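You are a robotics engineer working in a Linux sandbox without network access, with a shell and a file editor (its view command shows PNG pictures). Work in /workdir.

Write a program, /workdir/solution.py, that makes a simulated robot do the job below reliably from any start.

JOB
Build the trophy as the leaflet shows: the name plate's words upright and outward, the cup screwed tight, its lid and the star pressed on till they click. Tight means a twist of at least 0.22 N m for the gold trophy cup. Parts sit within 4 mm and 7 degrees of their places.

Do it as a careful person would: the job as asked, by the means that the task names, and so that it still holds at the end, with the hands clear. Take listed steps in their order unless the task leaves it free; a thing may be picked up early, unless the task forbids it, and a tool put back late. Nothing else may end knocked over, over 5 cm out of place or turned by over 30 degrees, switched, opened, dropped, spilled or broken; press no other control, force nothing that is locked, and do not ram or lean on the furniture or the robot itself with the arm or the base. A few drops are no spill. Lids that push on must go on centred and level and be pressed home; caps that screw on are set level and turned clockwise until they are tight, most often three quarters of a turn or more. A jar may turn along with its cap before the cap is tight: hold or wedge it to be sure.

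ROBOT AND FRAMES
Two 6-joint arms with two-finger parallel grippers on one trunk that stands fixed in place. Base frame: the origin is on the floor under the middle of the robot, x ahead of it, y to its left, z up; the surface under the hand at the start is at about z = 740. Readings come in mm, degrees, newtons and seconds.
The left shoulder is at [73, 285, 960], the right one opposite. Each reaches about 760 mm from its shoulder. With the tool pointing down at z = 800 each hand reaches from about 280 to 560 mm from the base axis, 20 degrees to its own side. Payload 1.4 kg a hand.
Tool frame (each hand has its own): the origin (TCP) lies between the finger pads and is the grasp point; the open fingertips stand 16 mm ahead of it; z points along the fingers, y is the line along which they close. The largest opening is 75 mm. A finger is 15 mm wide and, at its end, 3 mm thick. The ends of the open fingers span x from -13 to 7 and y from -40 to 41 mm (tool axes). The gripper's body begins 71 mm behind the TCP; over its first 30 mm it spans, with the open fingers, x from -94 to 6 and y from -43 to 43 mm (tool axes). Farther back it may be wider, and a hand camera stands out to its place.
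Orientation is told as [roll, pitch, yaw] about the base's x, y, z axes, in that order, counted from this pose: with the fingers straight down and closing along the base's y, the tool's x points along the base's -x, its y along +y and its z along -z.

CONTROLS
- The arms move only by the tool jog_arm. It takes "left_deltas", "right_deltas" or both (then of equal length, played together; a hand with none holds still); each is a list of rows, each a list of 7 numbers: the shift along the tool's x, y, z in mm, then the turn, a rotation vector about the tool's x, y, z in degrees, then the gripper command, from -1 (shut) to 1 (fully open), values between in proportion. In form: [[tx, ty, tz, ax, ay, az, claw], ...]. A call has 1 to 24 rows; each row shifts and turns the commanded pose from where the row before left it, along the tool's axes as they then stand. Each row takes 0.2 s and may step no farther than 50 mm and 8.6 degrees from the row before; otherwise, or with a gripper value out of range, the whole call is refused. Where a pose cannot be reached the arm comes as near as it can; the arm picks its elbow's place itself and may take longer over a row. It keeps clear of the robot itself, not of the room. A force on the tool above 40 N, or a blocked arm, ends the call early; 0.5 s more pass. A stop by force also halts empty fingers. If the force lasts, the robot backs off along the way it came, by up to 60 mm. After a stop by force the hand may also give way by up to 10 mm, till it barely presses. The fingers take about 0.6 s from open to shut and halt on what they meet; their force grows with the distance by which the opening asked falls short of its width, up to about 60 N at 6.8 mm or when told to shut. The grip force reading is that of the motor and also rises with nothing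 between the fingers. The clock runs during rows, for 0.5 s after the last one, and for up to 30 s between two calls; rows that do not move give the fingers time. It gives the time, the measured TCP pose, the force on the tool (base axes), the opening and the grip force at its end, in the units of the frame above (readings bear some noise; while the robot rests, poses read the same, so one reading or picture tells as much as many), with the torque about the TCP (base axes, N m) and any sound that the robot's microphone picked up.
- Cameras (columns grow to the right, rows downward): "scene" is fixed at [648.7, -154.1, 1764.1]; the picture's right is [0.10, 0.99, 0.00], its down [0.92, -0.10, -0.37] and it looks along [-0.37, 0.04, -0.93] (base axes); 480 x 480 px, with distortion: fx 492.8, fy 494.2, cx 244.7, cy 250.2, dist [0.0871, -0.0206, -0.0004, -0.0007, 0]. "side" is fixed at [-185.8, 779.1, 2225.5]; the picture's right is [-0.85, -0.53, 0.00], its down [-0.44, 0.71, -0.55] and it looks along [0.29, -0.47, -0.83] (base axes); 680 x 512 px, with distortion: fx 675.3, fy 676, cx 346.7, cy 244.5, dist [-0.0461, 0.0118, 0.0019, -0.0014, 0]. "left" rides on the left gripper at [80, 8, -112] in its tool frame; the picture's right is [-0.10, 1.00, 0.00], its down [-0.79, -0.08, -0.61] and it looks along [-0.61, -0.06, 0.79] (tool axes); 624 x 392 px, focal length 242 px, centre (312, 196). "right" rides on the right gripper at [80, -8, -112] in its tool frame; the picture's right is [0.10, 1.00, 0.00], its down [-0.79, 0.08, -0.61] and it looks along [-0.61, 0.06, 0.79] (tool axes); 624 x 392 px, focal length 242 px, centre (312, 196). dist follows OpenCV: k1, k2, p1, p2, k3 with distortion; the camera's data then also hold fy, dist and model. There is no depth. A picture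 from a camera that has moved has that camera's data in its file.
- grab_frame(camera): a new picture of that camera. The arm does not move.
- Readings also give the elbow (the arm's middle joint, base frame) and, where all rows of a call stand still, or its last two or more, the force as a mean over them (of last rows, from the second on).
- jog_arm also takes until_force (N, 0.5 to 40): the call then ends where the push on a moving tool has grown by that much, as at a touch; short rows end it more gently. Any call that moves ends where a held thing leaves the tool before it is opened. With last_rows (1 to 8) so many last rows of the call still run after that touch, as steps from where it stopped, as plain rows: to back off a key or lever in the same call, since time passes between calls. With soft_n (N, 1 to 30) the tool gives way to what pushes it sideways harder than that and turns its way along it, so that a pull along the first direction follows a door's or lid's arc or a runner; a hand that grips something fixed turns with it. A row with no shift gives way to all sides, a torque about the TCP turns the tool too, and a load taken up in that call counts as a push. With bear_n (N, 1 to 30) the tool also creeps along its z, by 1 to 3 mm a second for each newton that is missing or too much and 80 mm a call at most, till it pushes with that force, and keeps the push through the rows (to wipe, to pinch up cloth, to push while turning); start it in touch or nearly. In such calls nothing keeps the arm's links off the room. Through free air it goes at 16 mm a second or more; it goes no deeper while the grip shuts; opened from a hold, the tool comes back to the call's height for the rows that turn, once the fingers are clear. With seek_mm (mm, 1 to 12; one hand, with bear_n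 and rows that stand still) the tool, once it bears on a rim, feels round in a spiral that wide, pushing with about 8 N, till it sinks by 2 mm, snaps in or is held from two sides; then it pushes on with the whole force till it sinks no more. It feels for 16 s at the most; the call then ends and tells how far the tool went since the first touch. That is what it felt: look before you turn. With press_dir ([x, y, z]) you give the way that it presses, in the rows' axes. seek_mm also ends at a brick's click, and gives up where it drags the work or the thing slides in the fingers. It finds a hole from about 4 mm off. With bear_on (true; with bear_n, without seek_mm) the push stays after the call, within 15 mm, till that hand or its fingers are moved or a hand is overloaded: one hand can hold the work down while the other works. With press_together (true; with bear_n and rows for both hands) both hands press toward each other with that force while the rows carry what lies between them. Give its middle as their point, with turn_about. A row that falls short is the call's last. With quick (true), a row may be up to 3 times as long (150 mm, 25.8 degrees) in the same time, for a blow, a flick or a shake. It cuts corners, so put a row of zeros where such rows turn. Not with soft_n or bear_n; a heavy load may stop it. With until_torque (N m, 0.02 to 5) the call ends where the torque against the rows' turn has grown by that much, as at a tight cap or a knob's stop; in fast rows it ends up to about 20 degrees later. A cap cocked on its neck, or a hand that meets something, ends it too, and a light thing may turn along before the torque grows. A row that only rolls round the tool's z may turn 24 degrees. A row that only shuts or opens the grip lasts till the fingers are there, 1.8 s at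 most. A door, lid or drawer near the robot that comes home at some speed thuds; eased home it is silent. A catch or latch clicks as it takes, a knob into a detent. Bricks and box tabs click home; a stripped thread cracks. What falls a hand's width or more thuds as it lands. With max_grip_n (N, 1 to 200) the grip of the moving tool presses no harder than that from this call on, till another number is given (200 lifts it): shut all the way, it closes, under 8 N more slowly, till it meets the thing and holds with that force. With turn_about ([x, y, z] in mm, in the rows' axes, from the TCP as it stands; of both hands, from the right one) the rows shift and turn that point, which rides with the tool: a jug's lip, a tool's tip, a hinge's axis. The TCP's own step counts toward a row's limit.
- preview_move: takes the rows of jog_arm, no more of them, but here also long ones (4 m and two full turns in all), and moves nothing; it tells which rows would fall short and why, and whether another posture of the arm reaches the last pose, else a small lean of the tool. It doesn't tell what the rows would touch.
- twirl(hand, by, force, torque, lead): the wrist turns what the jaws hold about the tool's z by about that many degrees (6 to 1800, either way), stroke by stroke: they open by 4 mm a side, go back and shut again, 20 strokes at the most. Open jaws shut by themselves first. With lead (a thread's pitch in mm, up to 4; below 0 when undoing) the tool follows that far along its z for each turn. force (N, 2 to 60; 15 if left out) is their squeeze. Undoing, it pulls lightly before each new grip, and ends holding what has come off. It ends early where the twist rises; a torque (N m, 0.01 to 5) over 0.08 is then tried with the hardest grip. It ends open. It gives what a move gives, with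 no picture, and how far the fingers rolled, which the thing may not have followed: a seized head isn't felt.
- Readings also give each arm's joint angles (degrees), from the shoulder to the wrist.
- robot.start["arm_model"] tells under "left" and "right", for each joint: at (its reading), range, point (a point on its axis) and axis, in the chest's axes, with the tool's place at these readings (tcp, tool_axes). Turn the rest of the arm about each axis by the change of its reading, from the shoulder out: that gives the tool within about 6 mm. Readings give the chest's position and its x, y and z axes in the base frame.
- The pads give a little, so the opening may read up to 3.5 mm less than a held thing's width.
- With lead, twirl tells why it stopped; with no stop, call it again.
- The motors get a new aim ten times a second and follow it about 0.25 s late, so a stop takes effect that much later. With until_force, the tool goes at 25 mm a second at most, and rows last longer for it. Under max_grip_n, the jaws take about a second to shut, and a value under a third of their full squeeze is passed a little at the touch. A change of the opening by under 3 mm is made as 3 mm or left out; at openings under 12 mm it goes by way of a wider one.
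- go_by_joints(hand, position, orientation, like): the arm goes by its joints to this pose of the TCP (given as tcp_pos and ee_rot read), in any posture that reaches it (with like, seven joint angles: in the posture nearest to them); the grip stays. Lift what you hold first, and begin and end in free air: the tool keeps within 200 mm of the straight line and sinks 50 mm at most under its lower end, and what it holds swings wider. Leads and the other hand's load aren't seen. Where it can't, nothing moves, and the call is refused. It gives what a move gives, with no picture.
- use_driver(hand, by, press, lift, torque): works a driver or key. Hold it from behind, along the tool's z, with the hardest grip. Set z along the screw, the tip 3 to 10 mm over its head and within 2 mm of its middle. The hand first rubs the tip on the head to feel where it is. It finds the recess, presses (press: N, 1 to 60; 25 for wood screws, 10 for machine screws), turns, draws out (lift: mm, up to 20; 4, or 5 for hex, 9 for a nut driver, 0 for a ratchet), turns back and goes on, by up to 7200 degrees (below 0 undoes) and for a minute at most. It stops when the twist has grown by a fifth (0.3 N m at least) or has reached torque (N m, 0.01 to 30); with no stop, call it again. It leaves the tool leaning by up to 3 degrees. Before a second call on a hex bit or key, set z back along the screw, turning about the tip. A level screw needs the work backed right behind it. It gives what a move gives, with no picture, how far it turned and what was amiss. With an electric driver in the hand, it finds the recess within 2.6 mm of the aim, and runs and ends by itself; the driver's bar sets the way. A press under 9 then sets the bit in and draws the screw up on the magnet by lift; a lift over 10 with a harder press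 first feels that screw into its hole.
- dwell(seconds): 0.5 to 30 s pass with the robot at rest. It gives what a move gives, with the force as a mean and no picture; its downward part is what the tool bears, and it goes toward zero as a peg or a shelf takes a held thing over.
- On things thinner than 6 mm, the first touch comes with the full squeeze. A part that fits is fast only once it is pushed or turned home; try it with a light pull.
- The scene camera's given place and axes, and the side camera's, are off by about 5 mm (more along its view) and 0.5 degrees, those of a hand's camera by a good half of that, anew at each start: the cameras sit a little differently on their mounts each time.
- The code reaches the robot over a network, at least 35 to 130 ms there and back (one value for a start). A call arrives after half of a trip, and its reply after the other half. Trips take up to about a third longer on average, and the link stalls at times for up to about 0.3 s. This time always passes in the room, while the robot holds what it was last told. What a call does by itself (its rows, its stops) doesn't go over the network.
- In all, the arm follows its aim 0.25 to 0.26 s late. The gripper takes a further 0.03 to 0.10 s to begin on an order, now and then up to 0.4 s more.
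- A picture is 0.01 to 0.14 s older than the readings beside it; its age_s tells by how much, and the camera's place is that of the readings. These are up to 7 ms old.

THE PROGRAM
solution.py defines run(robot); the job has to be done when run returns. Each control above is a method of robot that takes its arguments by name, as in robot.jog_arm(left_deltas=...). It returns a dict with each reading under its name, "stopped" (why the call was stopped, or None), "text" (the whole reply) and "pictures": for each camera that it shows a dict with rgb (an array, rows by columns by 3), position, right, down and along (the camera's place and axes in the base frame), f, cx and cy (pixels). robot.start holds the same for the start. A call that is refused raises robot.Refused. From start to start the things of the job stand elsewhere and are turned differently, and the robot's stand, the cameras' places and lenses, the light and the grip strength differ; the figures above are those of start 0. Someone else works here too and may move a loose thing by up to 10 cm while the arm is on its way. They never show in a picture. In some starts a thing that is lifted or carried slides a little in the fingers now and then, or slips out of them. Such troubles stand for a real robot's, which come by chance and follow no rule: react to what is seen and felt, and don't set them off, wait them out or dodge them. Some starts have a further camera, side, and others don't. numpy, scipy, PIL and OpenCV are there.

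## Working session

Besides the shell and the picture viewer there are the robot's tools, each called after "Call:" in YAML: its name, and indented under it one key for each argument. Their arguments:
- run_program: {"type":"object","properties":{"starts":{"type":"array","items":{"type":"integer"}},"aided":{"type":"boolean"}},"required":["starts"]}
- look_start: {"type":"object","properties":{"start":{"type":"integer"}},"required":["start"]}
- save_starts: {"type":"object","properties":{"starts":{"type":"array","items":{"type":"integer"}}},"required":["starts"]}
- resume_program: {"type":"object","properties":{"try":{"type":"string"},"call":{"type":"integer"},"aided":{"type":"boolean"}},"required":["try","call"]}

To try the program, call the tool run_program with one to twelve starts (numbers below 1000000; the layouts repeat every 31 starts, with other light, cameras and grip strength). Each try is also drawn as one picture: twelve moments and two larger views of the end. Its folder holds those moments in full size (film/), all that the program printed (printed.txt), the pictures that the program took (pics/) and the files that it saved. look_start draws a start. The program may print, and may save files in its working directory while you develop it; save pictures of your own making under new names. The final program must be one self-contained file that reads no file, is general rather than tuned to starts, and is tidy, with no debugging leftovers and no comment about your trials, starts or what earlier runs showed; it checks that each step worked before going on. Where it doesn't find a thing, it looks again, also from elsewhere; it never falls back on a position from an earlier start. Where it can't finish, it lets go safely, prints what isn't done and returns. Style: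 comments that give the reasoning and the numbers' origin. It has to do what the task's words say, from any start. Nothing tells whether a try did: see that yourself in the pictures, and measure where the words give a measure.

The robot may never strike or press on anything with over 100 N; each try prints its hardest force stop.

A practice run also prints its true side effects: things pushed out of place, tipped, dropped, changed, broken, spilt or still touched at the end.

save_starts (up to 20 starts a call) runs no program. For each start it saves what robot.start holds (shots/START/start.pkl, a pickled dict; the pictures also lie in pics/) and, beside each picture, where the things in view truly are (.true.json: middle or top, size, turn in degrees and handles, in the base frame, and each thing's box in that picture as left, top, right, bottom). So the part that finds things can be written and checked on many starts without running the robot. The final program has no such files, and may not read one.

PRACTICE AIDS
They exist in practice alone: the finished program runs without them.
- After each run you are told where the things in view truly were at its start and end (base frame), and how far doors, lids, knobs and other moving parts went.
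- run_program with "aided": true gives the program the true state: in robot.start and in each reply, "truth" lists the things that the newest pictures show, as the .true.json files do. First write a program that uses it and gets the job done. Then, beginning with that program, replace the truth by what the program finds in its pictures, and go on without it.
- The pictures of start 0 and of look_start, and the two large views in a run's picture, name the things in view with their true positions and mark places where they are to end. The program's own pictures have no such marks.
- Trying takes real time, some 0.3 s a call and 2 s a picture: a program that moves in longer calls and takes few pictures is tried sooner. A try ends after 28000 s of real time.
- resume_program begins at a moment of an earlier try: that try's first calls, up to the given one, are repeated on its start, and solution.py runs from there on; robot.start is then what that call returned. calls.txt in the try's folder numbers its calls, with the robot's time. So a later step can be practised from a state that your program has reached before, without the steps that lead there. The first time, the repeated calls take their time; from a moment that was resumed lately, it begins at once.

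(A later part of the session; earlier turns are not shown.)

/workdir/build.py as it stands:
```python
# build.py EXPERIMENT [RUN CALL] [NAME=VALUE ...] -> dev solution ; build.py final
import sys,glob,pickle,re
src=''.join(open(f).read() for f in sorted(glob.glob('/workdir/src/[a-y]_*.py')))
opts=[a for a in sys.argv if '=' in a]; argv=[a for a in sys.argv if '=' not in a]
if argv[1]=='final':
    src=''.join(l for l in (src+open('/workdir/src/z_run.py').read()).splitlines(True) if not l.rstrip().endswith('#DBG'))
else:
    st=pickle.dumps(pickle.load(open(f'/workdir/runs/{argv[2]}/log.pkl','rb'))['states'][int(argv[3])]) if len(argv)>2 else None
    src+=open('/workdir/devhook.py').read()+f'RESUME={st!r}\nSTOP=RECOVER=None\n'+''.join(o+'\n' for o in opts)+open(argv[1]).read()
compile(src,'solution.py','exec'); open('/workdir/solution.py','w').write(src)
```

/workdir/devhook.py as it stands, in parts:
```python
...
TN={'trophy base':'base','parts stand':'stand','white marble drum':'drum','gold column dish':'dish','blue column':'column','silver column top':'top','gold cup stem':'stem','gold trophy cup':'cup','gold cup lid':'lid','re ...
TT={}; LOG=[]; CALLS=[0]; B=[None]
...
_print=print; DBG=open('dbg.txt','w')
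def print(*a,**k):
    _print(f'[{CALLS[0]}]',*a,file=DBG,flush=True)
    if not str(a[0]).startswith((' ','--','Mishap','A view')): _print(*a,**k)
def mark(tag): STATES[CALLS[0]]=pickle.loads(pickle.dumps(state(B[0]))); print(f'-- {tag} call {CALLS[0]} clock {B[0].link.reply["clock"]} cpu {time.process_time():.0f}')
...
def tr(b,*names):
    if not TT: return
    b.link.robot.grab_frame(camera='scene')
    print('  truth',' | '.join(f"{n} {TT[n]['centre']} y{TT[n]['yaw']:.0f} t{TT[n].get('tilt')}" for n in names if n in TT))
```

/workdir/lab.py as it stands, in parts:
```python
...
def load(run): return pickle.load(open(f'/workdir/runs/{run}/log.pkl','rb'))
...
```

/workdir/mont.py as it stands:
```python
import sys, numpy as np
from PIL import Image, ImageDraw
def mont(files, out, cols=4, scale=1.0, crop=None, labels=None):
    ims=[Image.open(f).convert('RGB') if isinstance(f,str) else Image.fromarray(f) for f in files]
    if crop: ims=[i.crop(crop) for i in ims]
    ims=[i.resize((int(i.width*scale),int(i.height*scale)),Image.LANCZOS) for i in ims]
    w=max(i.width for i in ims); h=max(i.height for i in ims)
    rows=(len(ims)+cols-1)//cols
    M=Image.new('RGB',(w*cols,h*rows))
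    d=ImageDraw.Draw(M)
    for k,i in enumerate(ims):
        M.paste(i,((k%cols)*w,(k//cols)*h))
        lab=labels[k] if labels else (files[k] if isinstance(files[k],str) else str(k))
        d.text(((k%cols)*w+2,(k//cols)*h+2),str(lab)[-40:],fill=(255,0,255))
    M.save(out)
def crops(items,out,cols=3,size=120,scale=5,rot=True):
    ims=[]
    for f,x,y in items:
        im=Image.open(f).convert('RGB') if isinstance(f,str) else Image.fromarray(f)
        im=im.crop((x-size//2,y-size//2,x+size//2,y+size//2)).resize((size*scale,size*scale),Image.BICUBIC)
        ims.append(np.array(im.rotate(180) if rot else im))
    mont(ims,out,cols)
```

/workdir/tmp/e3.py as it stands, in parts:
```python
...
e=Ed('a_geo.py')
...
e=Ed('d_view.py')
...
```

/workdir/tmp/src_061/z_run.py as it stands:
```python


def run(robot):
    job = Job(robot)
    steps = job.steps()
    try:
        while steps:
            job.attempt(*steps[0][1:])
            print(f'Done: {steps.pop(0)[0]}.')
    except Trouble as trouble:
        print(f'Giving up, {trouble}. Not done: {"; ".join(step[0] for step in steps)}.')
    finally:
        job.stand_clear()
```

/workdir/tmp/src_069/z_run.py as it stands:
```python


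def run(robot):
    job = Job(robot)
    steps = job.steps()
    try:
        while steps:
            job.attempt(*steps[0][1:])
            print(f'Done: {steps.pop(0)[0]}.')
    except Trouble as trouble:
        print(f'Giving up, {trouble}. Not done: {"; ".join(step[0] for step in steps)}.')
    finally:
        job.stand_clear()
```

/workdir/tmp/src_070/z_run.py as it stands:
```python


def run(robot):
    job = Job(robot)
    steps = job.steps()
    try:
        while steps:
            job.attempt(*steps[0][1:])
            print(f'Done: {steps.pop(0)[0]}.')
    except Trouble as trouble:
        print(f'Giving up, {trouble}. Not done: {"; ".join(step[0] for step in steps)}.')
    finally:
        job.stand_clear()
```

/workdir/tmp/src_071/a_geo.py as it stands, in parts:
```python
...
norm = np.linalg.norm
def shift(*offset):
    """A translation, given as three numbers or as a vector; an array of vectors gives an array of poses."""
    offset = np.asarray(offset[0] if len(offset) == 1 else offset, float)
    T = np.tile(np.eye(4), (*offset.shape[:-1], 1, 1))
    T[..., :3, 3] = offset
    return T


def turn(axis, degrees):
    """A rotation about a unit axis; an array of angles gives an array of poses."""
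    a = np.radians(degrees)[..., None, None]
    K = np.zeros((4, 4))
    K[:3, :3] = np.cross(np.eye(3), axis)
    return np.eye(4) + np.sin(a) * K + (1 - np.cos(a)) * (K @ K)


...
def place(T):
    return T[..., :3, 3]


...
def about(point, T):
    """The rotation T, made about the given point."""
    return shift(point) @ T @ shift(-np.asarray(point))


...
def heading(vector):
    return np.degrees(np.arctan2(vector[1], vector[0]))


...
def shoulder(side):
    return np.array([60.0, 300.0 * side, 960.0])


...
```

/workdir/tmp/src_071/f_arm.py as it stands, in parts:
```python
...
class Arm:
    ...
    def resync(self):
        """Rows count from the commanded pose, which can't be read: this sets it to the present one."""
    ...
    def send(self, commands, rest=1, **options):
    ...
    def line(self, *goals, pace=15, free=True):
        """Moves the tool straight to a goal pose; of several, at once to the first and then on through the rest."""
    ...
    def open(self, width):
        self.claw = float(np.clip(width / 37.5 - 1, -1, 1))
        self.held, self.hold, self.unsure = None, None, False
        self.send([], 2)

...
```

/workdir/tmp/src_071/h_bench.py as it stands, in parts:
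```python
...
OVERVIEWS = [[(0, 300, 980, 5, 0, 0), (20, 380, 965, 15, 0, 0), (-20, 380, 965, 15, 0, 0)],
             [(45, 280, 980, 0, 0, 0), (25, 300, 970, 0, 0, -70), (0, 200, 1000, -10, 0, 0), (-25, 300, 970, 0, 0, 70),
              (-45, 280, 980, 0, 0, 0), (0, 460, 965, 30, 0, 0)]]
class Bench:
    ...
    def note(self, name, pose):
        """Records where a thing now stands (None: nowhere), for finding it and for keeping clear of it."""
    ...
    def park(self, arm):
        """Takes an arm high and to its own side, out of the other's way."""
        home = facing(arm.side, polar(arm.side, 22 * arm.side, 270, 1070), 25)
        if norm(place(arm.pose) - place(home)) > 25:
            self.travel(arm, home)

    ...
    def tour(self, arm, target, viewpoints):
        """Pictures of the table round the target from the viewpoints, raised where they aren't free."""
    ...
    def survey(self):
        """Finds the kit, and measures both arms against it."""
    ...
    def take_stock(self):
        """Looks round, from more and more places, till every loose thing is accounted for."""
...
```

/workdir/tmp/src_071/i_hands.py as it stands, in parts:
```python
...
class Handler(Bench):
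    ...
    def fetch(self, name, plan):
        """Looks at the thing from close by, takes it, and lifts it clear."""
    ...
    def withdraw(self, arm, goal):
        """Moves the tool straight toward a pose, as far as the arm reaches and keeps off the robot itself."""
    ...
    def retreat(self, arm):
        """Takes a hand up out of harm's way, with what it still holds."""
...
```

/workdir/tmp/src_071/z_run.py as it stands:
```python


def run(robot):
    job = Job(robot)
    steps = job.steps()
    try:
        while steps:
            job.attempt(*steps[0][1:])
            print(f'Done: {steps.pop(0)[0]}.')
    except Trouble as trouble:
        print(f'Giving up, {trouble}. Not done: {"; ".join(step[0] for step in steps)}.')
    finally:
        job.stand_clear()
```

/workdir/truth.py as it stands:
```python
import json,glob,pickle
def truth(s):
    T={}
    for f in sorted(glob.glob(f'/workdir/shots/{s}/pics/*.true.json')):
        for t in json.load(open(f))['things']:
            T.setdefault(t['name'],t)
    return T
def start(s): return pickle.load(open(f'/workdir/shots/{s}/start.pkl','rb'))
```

```bash
cd /workdir && cat src/f_arm.py src/g_room.py
```

```text
# ---------------------------------------------------------------------------------------------
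# Moving one arm. Its joints are soft and stick, so moves are worked out joint by joint.
# ---------------------------------------------------------------------------------------------

class Trouble(Exception):
    """A step did not go as it should."""


class Link:
    """The robot and its newest readings."""

    def __init__(self, robot):
        self.robot, self.reply = robot, robot.start

    def call(self, control, **arguments):
        self.reply = getattr(self.robot, control)(**arguments)
        return self.reply


class Arm:
    # Measured per joint: the angle by which it stops short of its aim, the play of its gear
    # to either side, and its stiffness in N m per degree.
    DRAG = np.array([0.24, 0.4, 0.48, 0.5, 0.46, 0.39])
    DRAG_PER_MM = np.array([0, 0.001, 0, 0, 0, 0])      # the shoulder's grows with the reach
    PLAY = np.array([0.13, 0.02, 0, 0, 0.09, 0.05])
    STIFFNESS = np.array([1.4, 1.4, 1.4, 0.175, 0.175, 0.175])
    SCATTER = np.array([0.12, 0.2, 0.2, 0.17, 0.14, 0.14])     # degrees by which its stop varies

    def __init__(self, link, name):
        self.link, self.name, self.side = link, name, 1 if name == 'left' else -1
        self.rig, self.table_hue = Rig(self.side), None
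        self.held, self.hold = None, None       # the thing in the fingers and its pose in the tool frame
        self.grip, self.first_hold = None, None     # how it was gripped, and its pose then
        self.unsure = False                     # whether its present pose is in doubt
        self.claw, self.heard = 1.0, ''
        self.width = 0.0                        # the opening at which the jaws last came to a halt
        self.push = np.zeros(3)                 # force that the tool is to exert, in N
        self.bias, self.play = np.array([0, 0, 1.0, 0, 0, 0]), np.zeros(6)
        self.command = self.motors

    def read(self, key):
        return np.array(self.link.reply[f'{self.name}_{key}'], float)

    @property
    def motors(self):
        rotation = Rotation.from_euler('xyz', self.read('ee_rot'), degrees=True).as_rotvec(degrees=True)
        return solve_joints(self.side, shift(self.read('tcp_pos')) @ twist(rotation) @ DOWN)

    @property
    def q(self):
        return self.motors + self.play

    @property
    def pose(self):
        return self.rig.tool(self.q)

    @property
    def opening(self):
        return float(self.read('opening'))

    @property
    def force(self):
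        return np.array(self.link.reply.get(f'{self.name}_mean force', self.read('contact_force')), float)

    def resync(self):
        """Rows count from the commanded pose, which can't be read: this sets it to the present one."""
        self.command, self.push = self.motors, np.zeros(3)
        try:
            self.link.call('go_by_joints', hand=self.name, position=self.read('tcp_pos').tolist(),
                           orientation=self.read('ee_rot').tolist(), like=self.read('joint angles').tolist())
        except self.link.robot.Refused:
            pass

    def rows(self, commands):
        """The jog rows that lead through these joint commands, within a row's 50 mm and 8.6 degrees."""
        rows = []
        for a, b in zip([self.command, *commands], commands):
            step = inverse(chain(self.side, a)[0]) @ chain(self.side, b)[0]
            count = int(max(norm(place(step)) / 42, norm(rotvec(step)) / 7.5)) + 1
            poses = chain(self.side, np.linspace(a, b, count + 1))[0]
            steps = inverse(poses[:-1]) @ poses[1:]
            rows += np.c_[place(steps), rotvec(steps), np.full(len(steps), self.claw)].tolist()
        return rows

    def send(self, commands, rest=1, **options):
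        rows = self.rows(commands) + [[0, 0, 0, 0, 0, 0, self.claw]] * rest
        self.command = commands[-1] if len(commands) else self.command
        for first in range(0, len(rows), 24):
            before = self.motors
            reply = self.link.call('jog_arm', **{f'{self.name}_deltas': rows[first:first + 24]}, **options)
            self.play = np.clip(self.play - (self.motors - before), -self.PLAY, self.PLAY)
            self.heard += str(reply.get('heard') or '')
            short = [key for key in reply if key.startswith(self.name) and 'out of reach' in key]
            if reply['stopped'] or short:
                self.resync()
                raise Trouble(f'the {self.name} arm stopped: {reply["stopped"] or short[0]}')

    def jacobian(self, q, point=(0, 0, 0)):
        """Shift of a point of the tool frame (mm) and turn of the tool (degrees) for a degree of each joint."""
        tool, places, axes = chain(self.side, q + self.rig.errors[:6])
        return np.c_[np.radians(np.cross(axes, carry(tool, point) - places)), axes].T

    def follow(self, path, free=True, rest=1):
        """Leads the joints through these angles, each aimed past its goal by its drag.

        In free air, part of what is left of the error goes into the tool's bias for the next moves.
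        """
        start, last, motors = self.q, self.q, self.motors
        way, commands = np.zeros(6), []
        for q in path:
            moves = abs(q - last) > 0.1
            way, last = np.where(moves, np.sign(q - last), way), np.where(moves, q, last)
            J = self.jacobian(q)
            aim = last + (self.DRAG + self.DRAG_PER_MM * np.degrees(norm(J[:2, 0])) + self.PLAY) * way
            # A force is made by aiming each joint off by its share of the torque, so the tool stays put.
            trim = np.degrees(J[:3].T) / 1000 @ self.push / self.STIFFNESS
            trim += np.linalg.solve(J.T @ J + 0.1 * np.eye(6), J.T @ self.bias)
            commands.append(np.where(way, aim, motors) + trim)
        self.send(commands, rest)
        if free:
            self.bias += 0.25 * J @ (np.clip(last - self.q, -0.8, 0.8) * (abs(self.q - start) > 0.2))

    def swing(self, corners, pace):
        """Goes through the joint angles in corners, starting and ending gently; pace in mm a row."""
        corners = np.vstack([self.q, corners])
        tools = chain(self.side, corners)[0]
        lengths = np.maximum(norm(np.diff(place(tools), axis=0), axis=1), 5 * abs(np.diff(corners, axis=0)).max(1))
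        along = np.r_[0, np.cumsum(lengths + 1e-3)]
        stations = along[-1] * (1 - np.cos(np.linspace(0, np.pi, int(1.5 * along[-1] / pace) + 3)[1:])) / 2
        self.follow(np.array([np.interp(stations, along, column) for column in corners.T]).T)

    def line(self, *goals, pace=15, free=True):
        """Moves the tool straight to a goal pose; of several, at once to the first and then on through the rest."""
        corners, poses = goals if len(goals) > 1 else [self.pose, *goals], []
        for a, b in zip(corners, corners[1:]):
            count = int(max(norm(place(b) - place(a)), 2 * norm(rotvec(b @ inverse(a)))) / pace) + 1
            poses += [between(a, b, k / count) for k in range(1, count + 1)]
        path = self.rig.joints(np.array([*goals[:-1][:1], *poses]))
        if leeway(path).min() < -1:
            raise Trouble(f'the {self.name} arm cannot reach that far')
        self.follow(path, free)

    def nudge(self, goal, point=None, pace=3, free=True, weights=(1, 1, 1, 0.6, 0.6, 0.3)):
        """A small move that brings a point of the tool frame where the goal pose puts it.

        Each joint that moves adds its scatter, so the set of joints is taken that promises the
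        least error; weights count it in mm and degrees. Tells whether any move was worth making.
        """
        pose, point = self.pose, np.zeros(3) if point is None else point
        wanted = np.r_[carry(goal, point) - carry(pose, point), rotvec(goal @ inverse(pose))] * weights
        J = self.jacobian(self.q, point) * np.array(weights)[:, None]
        # Elbow and wrist stop less surely as the arm straightens.
        scatter = self.SCATTER * (1 + np.array([0, 0, 1, 1, 0, 0]) * (max(80 - self.q[2], 0) / 30) ** 2)
        options = []
        for used in itertools.product((0, 1), repeat=6):
            step = np.linalg.lstsq(J * used, wanted, rcond=None)[0]
            if (abs(step) > 0.11).sum() == sum(used) and leeway(self.q + step) > min(0, leeway(self.q)) - 0.5:
                options.append((norm(J @ step - wanted) ** 2 + norm(J * used * scatter) ** 2, step))
        step = min(options, key=lambda option: option[0])[1]
        if abs(step).max() < 0.1:
            return False
        self.follow(np.linspace(self.q, self.q + step, int(norm(wanted[:3]) / pace) + 2)[1:], free)
        return True

    def settle(self, goal, point=None, tries=3, **options):
        """Gets as near to the goal pose as the joints' friction allows."""
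        if norm(place(goal) - place(self.pose)) > 12 or norm(rotvec(goal @ inverse(self.pose))) > 4:
            self.line(goal)
        for _ in range(tries):
            if not self.nudge(goal, point, **options):
                break

    def press(self, newtons):
        """Bears down with that force, where the tool is."""
        self.push = -newtons * Z
        self.follow([self.q], free=False, rest=3)

    def open(self, width):
        self.claw = float(np.clip(width / 37.5 - 1, -1, 1))
        self.held, self.hold, self.unsure = None, None, False
        self.send([], 2)

    def shut(self, newtons):
        # A joint that is still aimed past its goal would creep on at the jaws' jolt.
        self.follow([self.q], free=False, rest=0)
        self.claw = -1.0
        self.send([], 3, max_grip_n=newtons)
        self.width = self.opening
        return self.width

    def look(self):
        """A picture from the hand's camera, posed in the base frame, with the hand's own cover marked."""
        view = View(self.link.robot.grab_frame(camera=self.name)['pictures'][self.name], self.table_hue)
        view.reading, view.pose = self.q, self.rig.camera(self.q)
        return self.covered(view)

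    def covered(self, view):
        view.cover = (fingers(self.opening, 1) + PALM).moved(view.pose @ inverse(self.rig.mount))
        view.paint(view.cover, view.labels, colour=UNSEEN)
        return view


# ---------------------------------------------------------------------------------------------
# Free space, and ways through it.
# ---------------------------------------------------------------------------------------------

SHELF = np.array([158.0, 0, 865])                # the upper front edge of the robot's own shelf, from its pictures


def hand_spheres(side, opening):
    """Centres (tool frame) and radii of spheres that wrap the fingers, body, wrist and camera."""
    half = np.array(Finger(FINGER).corners)
    half = np.vstack([*half, *(half[:-1] + half[1:]) / 2]) + [0, opening / 2, 0]
    spheres = [(*p, 0) for p in np.vstack([half, half * [1, -1, 1]])]
    spheres += [(x, y, -80, 26) for x in (-72, -40, -10) for y in (-36, 0, 36)]
    spheres += [(-44, 0, -125, 36), (-44, 0, -165, 36), (80, 8 * side, -112, 24), (35, 0, -118, 14)]
    return np.array(spheres, float)


def cylinder_gap(points, x, y, radius, top):
    out, up = np.hypot(points[..., 0] - x, points[..., 1] - y) - radius, points[..., 2] - top
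    return np.hypot(np.maximum(out, 0), np.maximum(up, 0)) + np.minimum(np.maximum(out, up), 0)


def facing(side, point, tilt, yaw=0.0):
    """A tool pose at the point: leaning away from the arm by tilt, then turned about the vertical."""
    return shift(point) @ turn(Z, heading(point - shoulder(side)) + yaw) @ turn(Y, -np.asarray(tilt)) @ DOWN


def polar(side, bearing, radius, z):
    return carry(turn(Z, bearing), radius * X) + shoulder(side) * [1, 1, 0] + z * Z


class Room:
    """Where the table lies, and what stands on or behind it."""

    CELL, CORNER, CELLS = 10.0, np.array([0.0, -900.0]), (110, 180)     # a grid over the arms' reach

    def __init__(self):
        self.posts = {}                         # name -> [(x, y, radius, top)]
        self.centres = np.moveaxis(np.indices(self.CELLS), 0, -1) * self.CELL + self.CORNER
        self.walls = self.boards = np.full(self.CELLS, 999.0)
        self.table = np.zeros(self.CELLS)

    def lookup(self, grid, points):
        cells = np.clip((points[..., :2] - self.CORNER) / self.CELL + 0.5, 0, np.array(self.CELLS) - 1).astype(int)
        return grid[cells[..., 0], cells[..., 1]]

    def chart(self, views):
        """Table top is what shows green in at least two pictures; what rises behind it is in the way."""
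        points, votes = np.dstack([self.centres, np.full(self.CELLS, TABLE)]), np.zeros(self.CELLS)
        for view in views:
            uv = view.pixels(points)
            green = cv2.erode((view.labels == GREEN).astype(np.uint8), np.ones((3, 3)))
            votes += cv2.remap(green, uv.astype(np.float32), None, cv2.INTER_NEAREST) * view.shows(uv)
        for x, y, radius, _ in itertools.chain(*self.posts.values()):
            votes[norm(self.centres - [x, y], axis=2) < radius + 15] = 2
        disc = cv2.getStructuringElement(cv2.MORPH_ELLIPSE, (13, 13))       # fills in what the parts hide
        table = cv2.morphologyEx((votes >= 2).astype(np.uint8), cv2.MORPH_OPEN, np.ones((3, 3)))
        patches = cv2.connectedComponents(cv2.morphologyEx(table, cv2.MORPH_CLOSE, disc))[1]
        table = (patches == np.bincount(patches[patches > 0]).argmax()).astype(np.uint8)
        # Walls may stand anywhere round the table but between it and the robot. What hides a piece of
        # table within its outline is a lower board, such as the leaflet.
        robot = ((np.array([[0, -520], [0, 520]]) - self.CORNER) / self.CELL).astype(np.int32)[:, None, ::-1]
        within, free = (cv2.fillConvexPoly(np.zeros_like(table), cv2.convexHull(points), 1)
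                        for points in (cv2.findNonZero(table), np.vstack([cv2.findNonZero(table), robot])))
        behind = (table == 0) & np.any([self.lookup(cv2.erode(table, np.ones((5, 5))), u * self.centres)
                                        for u in np.linspace(0.2, 1, 30)], axis=0)
        within = cv2.erode(within, np.ones((5, 5))) > 0

        def distance(blocked):
            inner, outer = (cv2.distanceTransform(m.astype(np.uint8), cv2.DIST_L2, 5) for m in (blocked, ~blocked))
            return self.CELL * np.minimum(outer - inner, 99)

        self.walls = distance(behind & ~within | (free == 0))
        self.boards = distance(behind & within)
        self.table = distance(table == 0)

    def gap(self, points, skip=()):
        """Distance of points from the walls, the leaflet and all things but those in skip."""
        height = points[..., 2] - TABLE
        # The leaflet stands on the table, 265 mm high, and leans back by a third of that.
        gap = np.minimum(self.lookup(self.walls, points),
                         np.maximum(self.lookup(self.boards, points) + 0.3 * height, height - 275))
        for name, posts in self.posts.items():
            for post in posts if name not in skip else ():
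                gap = np.minimum(gap, cylinder_gap(points, *post))
        return gap

    def body(self, arm, q, opening, load=None):
        """Spheres (centres for each posture, radii) of an arm with its hand and load."""
        spheres = hand_spheres(arm.side, opening)
        if load is not None:
            spheres = np.vstack([spheres, np.c_[load, np.zeros(len(load))]])
        tool, places, _ = chain(arm.side, q + arm.rig.errors[:6])
        hand = spheres[:, :3] @ np.swapaxes(tool[..., :3, :3], -1, -2) + place(tool)[..., None, :]
        links = [places[..., k, :] * (1 - u) + places[..., k + 1, :] * u for k in (1, 2) for u in (0.25, 0.5, 0.75, 1)]
        centres = np.concatenate([hand, np.stack(links, -2)], -2) + arm.rig.errors[6:9]
        return centres, np.r_[spheres[:, 3], [40] * len(links)]

    def clearance(self, arm, q, opening, load=None, skip=(), floor=True):
        """The least gap round the arm for each posture in q. Without floor, fingers and load may touch the table."""
        q = np.nan_to_num(q)
        centres, radii = self.body(arm, q, opening, load)
        gap = np.minimum(self.gap(centres, skip), np.where(floor | (radii > 0), centres[..., 2] - TABLE, 999))
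        gap[..., :-8] = np.minimum(gap, self.own_gap(arm, q, centres))[..., :-8]
        if 'other arm' not in skip:
            theirs, their_radii = self.body(arm.other, arm.other.q, arm.other.opening)
            for centre, radius in [*zip(theirs[-21::2], their_radii[-21::2]), (place(arm.other.pose), 10)]:
                gap = np.minimum(gap, norm(centres - centre, axis=-1) - radius - 25)
        return (gap - radii).min(-1)

    @staticmethod
    def own_gap(arm, q, centres):
        """Distance from the robot's shelf and shoulders, both truly and as its controller reckons it."""
        drawn = (chain(arm.side, q)[0] @ inverse(arm.rig.tool(q)))[..., None, :3, :]
        points = np.array([centres, (drawn[..., :3] @ centres[..., None])[..., 0] + drawn[..., 3]])
        return np.min([np.maximum(points[..., 0] - SHELF[0], points[..., 2] - SHELF[2]),
                       *(cylinder_gap(points, *shoulder(side)[:2], 60, 1000) for side in (1, -1))], axis=(0, 1))

    def route(self, arm, goal, load=None):
        """Joint-space corners of the shortest of some ways to the goal that keeps 25 mm clear."""
        start, side = arm.q, arm.side
        # Postures to go by, from just over the parts to over the finished trophy; the higher, the more the tool leans.
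        stations = [(radius, z, tilt)
                    for z, tilt in ((880, 0), (880, 30), (960, 10), (1020, 20), (1100, 35), (1180, 50))
                    for radius in (260, 340, 420, 500)]
        bends = arm.rig.joints(np.array([facing(side, polar(side, 0, r, z), tilt) for r, z, tilt in stations]))
        ways = [[goal]]
        for bend in bends[leeway(bends) > 3]:
            a, m, b = (np.r_[q[0], bend[1:4], q[4:]] for q in (start, (start + goal) / 2, goal))
            level = [np.r_[q[0], bend[1:]] for q in (start, goal)]
            ways += [[a, goal], [m, goal], [b, goal], [a, b, goal], [*level, goal]]
        # Beside something tall, the hand has to go straight up first or come straight down.
        lifts = arm.rig.joints(shift(np.outer([60, 120, 180], Z)) @ arm.rig.tool(np.array([start, goal]))[:, None])
        up, down = (q[leeway(q) > 3] for q in lifts)
        ways += [[*first, *way[:-1], *last[::-1], goal]
                 for way in ways for first, last in ((up, ()), ((), down), (up, down))]

        def length(way):
            return norm(np.diff([start, *way], axis=0) * [2, 1, 1, 0.6, 0.6, 0.3], axis=1).sum()

        def dense(way):
            corners = np.vstack([start, way])
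            return np.vstack([np.linspace(p, q, int(abs(q - p).max() / 2.5) + 2) for p, q in zip(corners, corners[1:])])

        best = (-np.inf, None)
        for way in sorted(ways, key=length):
            path = dense(way)
            gaps = self.clearance(arm, path, arm.opening, load)
            travelled = np.r_[0, np.cumsum(norm(np.diff(place(chain(side, path)[0]), axis=0), axis=1))]
            # Near its ends a way can't be asked to keep much clearer than the ends themselves.
            possible = np.minimum(gaps[0] + 0.15 * travelled, gaps[-1] + 0.15 * (travelled[-1] - travelled))
            needed = np.minimum(25, possible - 4)
            best = max(best, ((gaps - needed).min(), way), key=lambda option: option[0])
            if best[0] >= 0:
                break
        if best[0] < -15:
            raise Trouble(f'there is no clear way for the {arm.name} arm')
        return best[1]
```

```bash
cd /workdir && cp -r src tmp/src_072 && cat > x15.py <<'EOF'
def experiment(b):
    a=b.arms[0]
    for arm in b.arms: arm.resync()
    a.open(75); b.withdraw(a,shift(120*Z)@a.pose)
    try: b.survey()
    except Trouble as t: print('  survey',t)
    print('  poses',{n:(place(T),round(heading(T[:3,0]))) for n,T in b.poses.items()}); tr(b,*TN.values())
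    b.note('plate',None); b.lost_at=np.array([450,140,800.])
    mark('surveyed')
    b.take_stock()
    print('  poses',{n:(place(T),round(heading(T[:3,0]))) for n,T in b.poses.items()})
    mark('stock')
EOF
python build.py x15.py
```

```text
(no output)
```

Call:
resume_program:
  try: "072_start1027"
  call: 92
  aided: true

```text
start 1027: the program ran to its end; ended at 386 s after 91 calls; force stops 0; side effects: none; picture: runs/073_start1027/film.png
truly, at the start (base frame, mm): trophy base middle [280.0, -112.0, 824.0], turned -68.0 degrees; silver name plate middle [452.0, 154.0, 763.0], turned -88.0 degrees; white marble drum middle [384.0, 172.0, 749.0], turned 93.0 degrees; gold column dish middle [462.0, -328.0, 746.0], turned -117.0 degrees; blue column middle [265.0, 433.0, 775.0], turned 2.0 degrees; silver column top middle [451.0, -88.0, 748.0], turned 149.0 degrees; gold cup stem middle [216.0, 178.0, 754.0], turned -50.0 degrees; gold trophy cup middle [401.0, -167.0, 769.0], turned -88.0 degrees; gold cup lid middle [330.0, 5.0, 755.0], turned 27.0 degrees; red star middle [468.0, 3.0, 746.0], turned 60.0 degrees; parts stand middle [454.0, 129.0, 747.0], turned -88.0 degrees
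truly, at the end (base frame, mm): trophy base middle [243.0, -130.0, 824.0], turned -180.0 degrees; silver name plate middle [455.0, 117.0, 755.0], turned -94.0 degrees; white marble drum middle [384.0, 172.0, 749.0], turned 93.0 degrees; gold column dish middle [462.0, -328.0, 746.0], turned -117.0 degrees; blue column middle [265.0, 433.0, 775.0], turned 2.0 degrees; silver column top middle [451.0, -88.0, 748.0], turned 149.0 degrees; gold cup stem middle [216.0, 178.0, 754.0], turned -50.0 degrees; gold trophy cup middle [401.0, -167.0, 769.0], turned -88.0 degrees; gold cup lid middle [330.0, 5.0, 755.0], turned 27.0 degrees; red star middle [468.0, 3.0, 746.0], turned 60.0 degrees; parts stand middle [452.0, 129.0, 747.0], turned -88.0 degrees; leaflet middle [646.0, -21.0, 873.0], turned -88.0 degrees
```

```bash
cd /workdir && cut -c1-400 runs/073_start1027/dbg.txt | tail -40; cat tmp/w14.py | head -40
```

```text
[63]     sight base 0.0 0.0 [0. 0. 0.] [-0.  0. -0.]
[63]     sight base 0.0 0.0 [0. 0. 0.] [-0.  0. -0.]
[63]     seated plate 0.0 0.0 1 0.0 [-0. -0.  0.]
[65]     sight base 0.0 0.0 [0. 0. 0.] [-0.  0. -0.]
[65]     sight base 0.0 0.0 [0. 0. 0.] [-0.  0. -0.]
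[65]     seated plate 0.0 0.0 1 0.0 [-0. -0.  0.]
[65]     stock ['plate'] {}
[68]     sight base 0.86 0.86 [-1.13 -1.19 -0.12] [0.02 0.13 0.27]
[68]     seated plate 0.72 0.13 4 0.62 [  0.54  -0.28 -10.17]
[70]     sight base 0.0 0.0 [0. 0. 0.] [ 0.  0. -0.]
[70]     sight base 0.0 0.0 [0. 0. 0.] [ 0.  0. -0.]
[70]     seated plate 0.0 0.0 1 0.0 [-0.  0.  0.]
[72]     sight base 0.86 0.83 [ 1.13  0.07 -0.08] [0.02 0.16 0.07]
[72]     seated plate 0.85 0.0 0 0.69 [-0.37 -0.01 -8.99]
[72]     stock ['plate'] {}
[75]     sight base 0.75 0.77 [-0.19  0.56 -0.42] [ 0.14  0.08 -0.3 ]
[75]     seated plate 0.76 0.0 0 0.58 [ 0.62  1.18 -8.5 ]
[77]     sight base 0.0 0.0 [0. 0. 0.] [-0.  0. -0.]
[77]     sight base 0.0 0.0 [0. 0. 0.] [-0.  0. -0.]
[77]     seated plate 0.0 0.0 1 0.0 [-0.  0.  0.]
[79]     sight base 0.0 0.0 [0. 0. 0.] [-0.  0. -0.]
[79]     sight base 0.0 0.0 [0. 0. 0.] [-0.  0. -0.]
[79]     seated plate 0.0 0.0 1 0.0 [-0.  0.  0.]
[79]     stock ['plate'] {}
[82]     sight base 0.0 0.0 [0. 0. 0.] [-0.  0. -0.]
[82]     sight base 0.0 0.0 [0. 0. 0.] [-0.  0. -0.]
[82]     seated plate 0.0 0.0 1 0.0 [-0.  0.  0.]
[84]     sight base 0.32 0.0 [ 1.31 -9.7   0.39] [-0.   -0.02 -0.28]
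[84]     sight base 0.39 0.0 [ 71.88 -28.01   1.02] [-0.01 -0.02 -1.97]
[84]     seated plate 0.44 0.33 23 0.0 [-0.04  0.07  3.41]
[87]     sight base 0.84 0.8 [-0.67 -0.64 -0.26] [-0.02  0.07  0.09]
[87]     seated plate 0.83 0.0 0 0.67 [-0.11 -0.53 -5.82]
[89]     sight base 0.76 0.78 [ 1.81 -1.63 -0.35] [-0.02  0.05  0.9 ]
[89]     seated plate 0.73 0.0 0 0.6 [ 0.04 -0.25 -8.17]
[91]     sight base 0.0 0.0 [0. 0. 0.] [ 0. -0.  0.]
[91]     sight base 0.0 0.0 [0. 0. 0.] [ 0. -0.  0.]
[91]     seated plate 0.0 0.0 1 0.0 [-0. -0.  0.]
[91]     stock ['plate'] {'plate': array([546.51,  81.35, 741.  ])}
[91]   poses {'drum': (array([382.26, 168.32, 740.  ]), 0), 'dish': (array([ 458.15, -334.94,  740.  ]), 0), 'column': (array([263.34, 436.09, 740.  ]), 0), 'top': (array([448.07, -93.52, 740.  ]), 0), 'stem': (array([212.55, 175.86, 740.  ]), 0), 'cup': (array([ 396.65, -172.52,  740.  ]), 0), 'lid': (array([326.66,   0.63, 740.  ]), 0), 'star': (array([444.91,  10.06, 747.9 ]), 59), 'stand': (ar
[91] -- stock call 91 clock 385.6 cpu 45
import sys; sys.path.insert(0,'/workdir')
from lab import *
D=load(sys.argv[1])
for e in D['log']:
    if int(sys.argv[2])<=e['call']<=int(sys.argv[3]):
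        T={TN.get(t['name']):t for t in e['g'].get('truth',[])}
        print(e['call'],e['cam'],' | '.join(f"{n} {T[n]['centre']} y{T[n]['yaw']:.0f} t{T[n].get('tilt')}" for n in sys.argv[4:] if n in T).replace('.0',''))
```

```bash
cd /workdir && grep -E 'stock|poses|survey|truth' runs/073_start1027/dbg.txt | cut -c1-700; cat lab.py; python - <<'EOF'
import sys; sys.path.insert(0,'/workdir')
from lab import *
D=load('073_start1027')
print([ (e['call'],e['cam']) for e in D['log']])
print([t for t in D['log'][-1]['g']['truth']][:3])
EOF
```

```text
[58]   poses {'base': (array([ 239.22, -138.59,  740.  ]), 180), 'plate': (array([450.11,  98.12, 744.  ]), 92), 'stand': (array([449.27, 123.1 , 740.  ]), 92), 'drum': (array([381.99, 166.81, 740.  ]), 0), 'dish': (array([ 457.06, -335.55,  740.  ]), 0), 'column': (array([263.4 , 432.39, 740.  ]), 0), 'top': (array([447.72, -94.04, 740.  ]), 0), 'stem': (array([212.68, 174.17, 740.  ]), 0), 'cup': (array([ 397.47, -173.14,  740.  ]), 0), 'lid': (array([326.29,  -0.27, 740.  ]), 0), 'star': (array([443.83,   8.85, 747.9 ]), 60)}
[59]   truth base [243.0, -130.0, 824.0] y-180 t0 | stand [452.0, 129.0, 747.0] y-88 t0 | drum [384.0, 172.0, 749.0] y93 t0 | dish [462.0, -328.0, 746.0] y-117 t0 | column [265.0, 433.0, 775.0] y2 t0 | top [451.0, -88.0, 748.0] y149 t0 | stem [216.0, 178.0, 754.0] y-50 t0 | cup [401.0, -167.0, 769.0] y-88 t0 | lid [330.0, 5.0, 755.0] y27 t0 | star [468.0, 3.0, 746.0] y60 t95 | plate [455.0, 117.0, 755.0] y-94 t90
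[59] -- surveyed call 59 clock 290.6 cpu 42
[65]     stock ['plate'] {}
[72]     stock ['plate'] {}
[79]     stock ['plate'] {}
[91]     stock ['plate'] {'plate': array([546.51,  81.35, 741.  ])}
[91]   poses {'drum': (array([382.26, 168.32, 740.  ]), 0), 'dish': (array([ 458.15, -334.94,  740.  ]), 0), 'column': (array([263.34, 436.09, 740.  ]), 0), 'top': (array([448.07, -93.52, 740.  ]), 0), 'stem': (array([212.55, 175.86, 740.  ]), 0), 'cup': (array([ 396.65, -172.52,  740.  ]), 0), 'lid': (array([326.66,   0.63, 740.  ]), 0), 'star': (array([444.91,  10.06, 747.9 ]), 59), 'stand': (array([449.53, 123.93, 740.  ]), 92), 'base': (array([ 240.61, -140.55,  740.  ]), -179), 'plate': (array([546.51,  81.35, 741.  ]), -86)}
[91] -- stock call 91 clock 385.6 cpu 45
import pickle,sys,glob,time,os
for f in sorted(glob.glob('/workdir/src/[a-y]_*.py')): exec(compile(open(f).read(),f,'exec'))
from mont import mont,crops
from truth import truth,start
np.set_printoptions(precision=2,suppress=True,linewidth=170)
PAL=np.array([[0,90,0],[200,200,200],[255,200,0],[255,0,0],[0,0,255],[0,0,0]],np.uint8)
def tcp(r,h): return shift(r[h+'_tcp_pos'])@twist(Rotation.from_euler('xyz',r[h+'_ee_rot'],degrees=True).as_rotvec(degrees=True))@DOWN
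def overlay(view,items,scale=3,crop=None,gamma=.8):
    im=cv2.resize((255*(view.rgb/255)**gamma).astype(np.uint8),None,fx=scale,fy=scale,interpolation=cv2.INTER_CUBIC)
    for model,T in items:
        E=view.contour(model,T,view.cover)
        if not len(E): continue
        for u,w in zip((view.pixels(carry(T,E[:,:3]))+.5)*scale-.5,E[:,6]):
            x,y=int(round(u[0])),int(round(u[1])); im[max(y-(scale>3),0):y+1,max(x-(scale>3),0):x+1]=(255,0,255) if w>.6 else (0,255,255)
    if crop is not None:
        x,y,r=crop; x=np.clip(x,0,view.size[0]); y=np.clip(y,0,view.size[1]); im=np.pad(im,((r*scale,)*2,(r*scale,)*2,(0,0)))[int(y)*scale:(int(y)+2*r)*scale,int(x)*scale:(int(x)+2*r)*scale]
    return np.ascontiguousarray(im)
def load(run): return pickle.load(open(f'/workdir/runs/{run}/log.pkl','rb'))
SIDE={'left':1,'right':-1}
TN={'trophy base':'base','parts stand':'rack','white marble drum':'drum','gold column dish':'dish','blue column':'column','silver column top':'top','gold cup stem':'stem','gold trophy cup':'cup','gold cup lid':'lid','red star':'star','silver name plate':'plate'}
def logview(e,rig=None,hue=None):
    h=e['hand']; v=View(e['g']['pictures'][h],hue); v.reading=solve_joints(SIDE[h],tcp(e['r'],h)); v.opening=e['r'][h+'_opening']; v.pose=tcp(e['r'],h)@MOUNTS[SIDE[h]]
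    if rig is not None:
        v.pose=rig.camera(v.reading); v.cover=(fingers(v.opening,1)+PALM).moved(v.pose@inverse(rig.mount)); v.paint(v.cover,v.labels,colour=UNSEEN)
    return v
def compare(poses,T):
    A=[];B=[];N=[]
    for n,t in T.items():
        if TN.get(n) in poses:
            k=TN[n]; m=MODELS['stand' if k=='rack' else k].middle; A.append(carry(poses[k],m)[:2]); B.append(t['centre'][:2]); N.append((k,t))
    A=np.array(A);B=np.array(B); a,b=A-A.mean(0),B-B.mean(0); th=np.degrees(np.arctan2((a[:,0]*b[:,1]-a[:,1]*b[:,0]).sum(),(a*b).sum())); e=a@turn(Z,th)[:2,:2].T-b
    print('  frame',A.mean(0)-B.mean(0),round(th,2),'missing',set(KIT)-set(poses),' '.join(f"{k}:{norm(x):.1f}"+(f"/{wrap(heading(poses[k][:3,0])+th-t['yaw']):.0f}" if k in SYMMETRY else '') for (k,t),x in zip(N,e)))
def offline(D,pick):
    L=[e for e in D['log'] if e['hand'] in SIDE]; sv={}; sc=View(D['start']['pictures']['scene']); marks=sc.on_level(small_blobs(sc),TABLE+12)
    for h in SIDE:
        es=pick([e for e in L if e['hand']==h]); rig=Rig(SIDE[h]); vs=[logview(e) for e in es]; hue=np.median([v.table_hue for v in vs],0); rig.hue=hue
        rig.measure_mount(vs[:5]); sv[rig]=[logview(e,rig,hue) for e in es]; align_roughly(rig,sv[rig],marks); print(h,len(es),len(marks),place(rig.mount),rig.errors)
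    t=time.time(); poses=identify([v.posed(rig.camera(v.reading)) for rig in sv for v in sv[rig]],KIT); print('identify',time.time()-t)
    T={t['name']:t for t in D['start']['truth']}
    for e in D['log']: T.update({t['name']:t for t in e['g']['truth']})
    compare(poses,T); t=time.time(); pics=calibrate(sv,poses); print('calibrate',time.time()-t,sum(len(p[2]) for p in pics)); compare(poses,T)
    for rig in sv: print(rig.errors)
    return sv,poses,pics
def getcal(s):
    cal,poses=pickle.load(open(f'/workdir/tmp/cal{s}.pkl','rb')); rigs={}
    for s,e,m,hue in cal: r=Rig(s); r.errors[:len(e)]=e; r.mount,r.hue=m,hue; rigs[s]=r
    return rigs,poses
class FakeRobot:
    class Refused(Exception): pass
    def __init__(s,start): s.start=start
def fake(s):
    """Job with true poses for layout s, both arms parked, table = generous"""
    b=Job(FakeRobot(start(s))); T={TN[k]:v for k,v in truth(s).items() if k in TN}
    for k,t in T.items():
        if k=='plate': continue
        P=shift(*t['centre'][:2],TABLE)@turn(Z,t['yaw'])
        b.enter({k:P@STAR_LYING if k=='star' else P})
    for a in b.arms:
        H=facing(a.side, polar(a.side, 22*a.side, 270, 1070), 25); a.link.reply=dict(a.link.reply); b.link.reply[a.name+'_tcp_pos']=place(H); b.link.reply[a.name+'_ee_rot']=Rotation.from_matrix((H@inverse(DOWN))[:3,:3]).as_euler('xyz',degrees=True)
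    st=start(s); vs=[View(st['pictures']['scene'])]*2
    b.room.chart(vs)
    return b,T
def saved(run,call=None):
    D=load(run); st=D['states'][call] if call else D['end']; s=int(run.split('start')[1]); b=Job(FakeRobot(start(s%31)))
    b.built=st['built'] if isinstance(st['built'],dict) else {n:SEATS[n] for n in st['built']}; b.room.walls,b.room.boards,b.room.table=st['maps']
    for a,d in zip(b.arms,st['arms']):
        d=dict(d); a.rig.errors=d.pop('errors'); a.rig.mount=d.pop('mount'); gi=d.pop('gi',0); a.__dict__.update(d); a.grip=GRIPS[a.held][gi] if a.held else None
        H=chain(a.side,a.command)[0]; b.link.reply=dict(b.link.reply); b.link.reply[a.name+'_tcp_pos']=place(H); b.link.reply[a.name+'_ee_rot']=Rotation.from_matrix((H@inverse(DOWN))[:3,:3]).as_euler('xyz',degrees=True)
    for n,p in st['poses'].items(): b.note(n,p)
    return b,D
def chartim(b,k=3):
    r=b.room; im=np.zeros((110,180,3),np.uint8); im[...,1]=np.clip(r.table*.5+80*(r.table>0),0,255); im[...,0]=200*(r.walls<0); im[...,2]=255*(r.boards<0)
    im=cv2.resize(im,None,fx=k,fy=k,interpolation=cv2.INTER_NEAREST)
    for n,ps in r.posts.items():
        for x,y,rad,top in ps: cv2.circle(im,(int((y+905)/10*k),int((x+5)/10*k)),int(rad/10*k),(255,255,255),1)
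    for s in (1,-1): cv2.circle(im,(int((300*s+905)/10*k),6*k),30*k,(128,128,128),1)
    return im[:90*k,10*k:170*k].copy()
def lview(b,e):
    """View of a log entry, posed by the run's final calibration"""
    arm=next(a for a in b.arms if a.name==e['cam']); v=View(e['g']['pictures'][e['cam']],arm.table_hue); v.reading=e['q']; v.pose=arm.rig.camera(e['q'])
    v.cover=(fingers(e['r'][arm.name+'_opening'],1)+PALM).moved(v.pose@inverse(arm.rig.mount)); v.paint(v.cover,v.labels,colour=UNSEEN); v.tool=v.pose@inverse(arm.rig.mount); v.arm=arm
    return v
def hands(D): return [e for e in D['log'] if e['cam']!='scene']
[(10, 'scene'), (12, 'left'), (14, 'left'), (16, 'left'), (18, 'left'), (20, 'left'), (22, 'left'), (24, 'left'), (26, 'left'), (28, 'left'), (31, 'left'), (33, 'left'), (36, 'right'), (38, 'right'), (40, 'right'), (42, 'right'), (44, 'right'), (46, 'right'), (48, 'right'), (50, 'right'), (52, 'right'), (55, 'right'), (57, 'right'), (59, 'scene'), (61, 'right'), (63, 'right'), (65, 'right'), (68, 'left'), (70, 'left'), (72, 'left'), (75, 'right'), (77, 'right'), (79, 'right'), (82, 'left'), (84, 'left'), (87, 'left'), (89, 'left'), (91, 'left')]
[{'name': 'trophy base', 'centre': [243.0, -130.0, 824.0], 'size': [90.0, 95.0, 169.0], 'yaw': -180.0, 'tilt': 0, 'foot_top_z': [740.0, 909.0]}, {'name': 'silver name plate', 'centre': [455.0, 117.0, 755.0], 'size': [62.0, 2.0, 38.0], 'yaw': -94.0, 'tilt': 90, 'foot_top_z': [754.0, 756.0]}, {'name': 'white marble drum', 'centre': [384.0, 172.0, 749.0], 'size': [56.0, 56.0, 18.0], 'yaw': 93.0, 'tilt': 0, 'foot_top_z': [740.0, 758.0]}]
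```

```bash
cd /workdir && cat > x16.py <<'EOF'
def experiment(b):
    b.survey(); mark('kit found')
    rng=np.random.default_rng(int(abs(b.link.robot.start['left_tcp_pos'][0])*10))
    P=b.poses['plate']
    plan=b.plan('plate',(shift(30*Z)@P)[None],rises=(0,30))
    b.fetch('plate',plan); a=plan.arm
    off=np.array([rng.uniform(-10,40),rng.uniform(-14,14),rng.choice([0,0,15,40,70])])
    a.line(shift(P[:3,:3]@off)@about(place(a.pose),turn(Z,rng.uniform(-30,30)))@a.pose)
    b.lost_at=place(a.pose); a.open(75); a.send([],3)
    for arm in b.arms: b.retreat(arm)
    mark('dropped')
    for arm in sorted(b.arms,key=lambda arm:norm(b.lost_at-shoulder(arm.side))):
        b.park(arm.other); list(b.tour(arm,b.lost_at,OVERVIEWS[0]))
    print('  off',off); tr(b,'plate','stand'); mark('toured')
    _print(off,TT['plate'],TT['stand'])
EOF
python build.py x16.py
```

```text
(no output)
```

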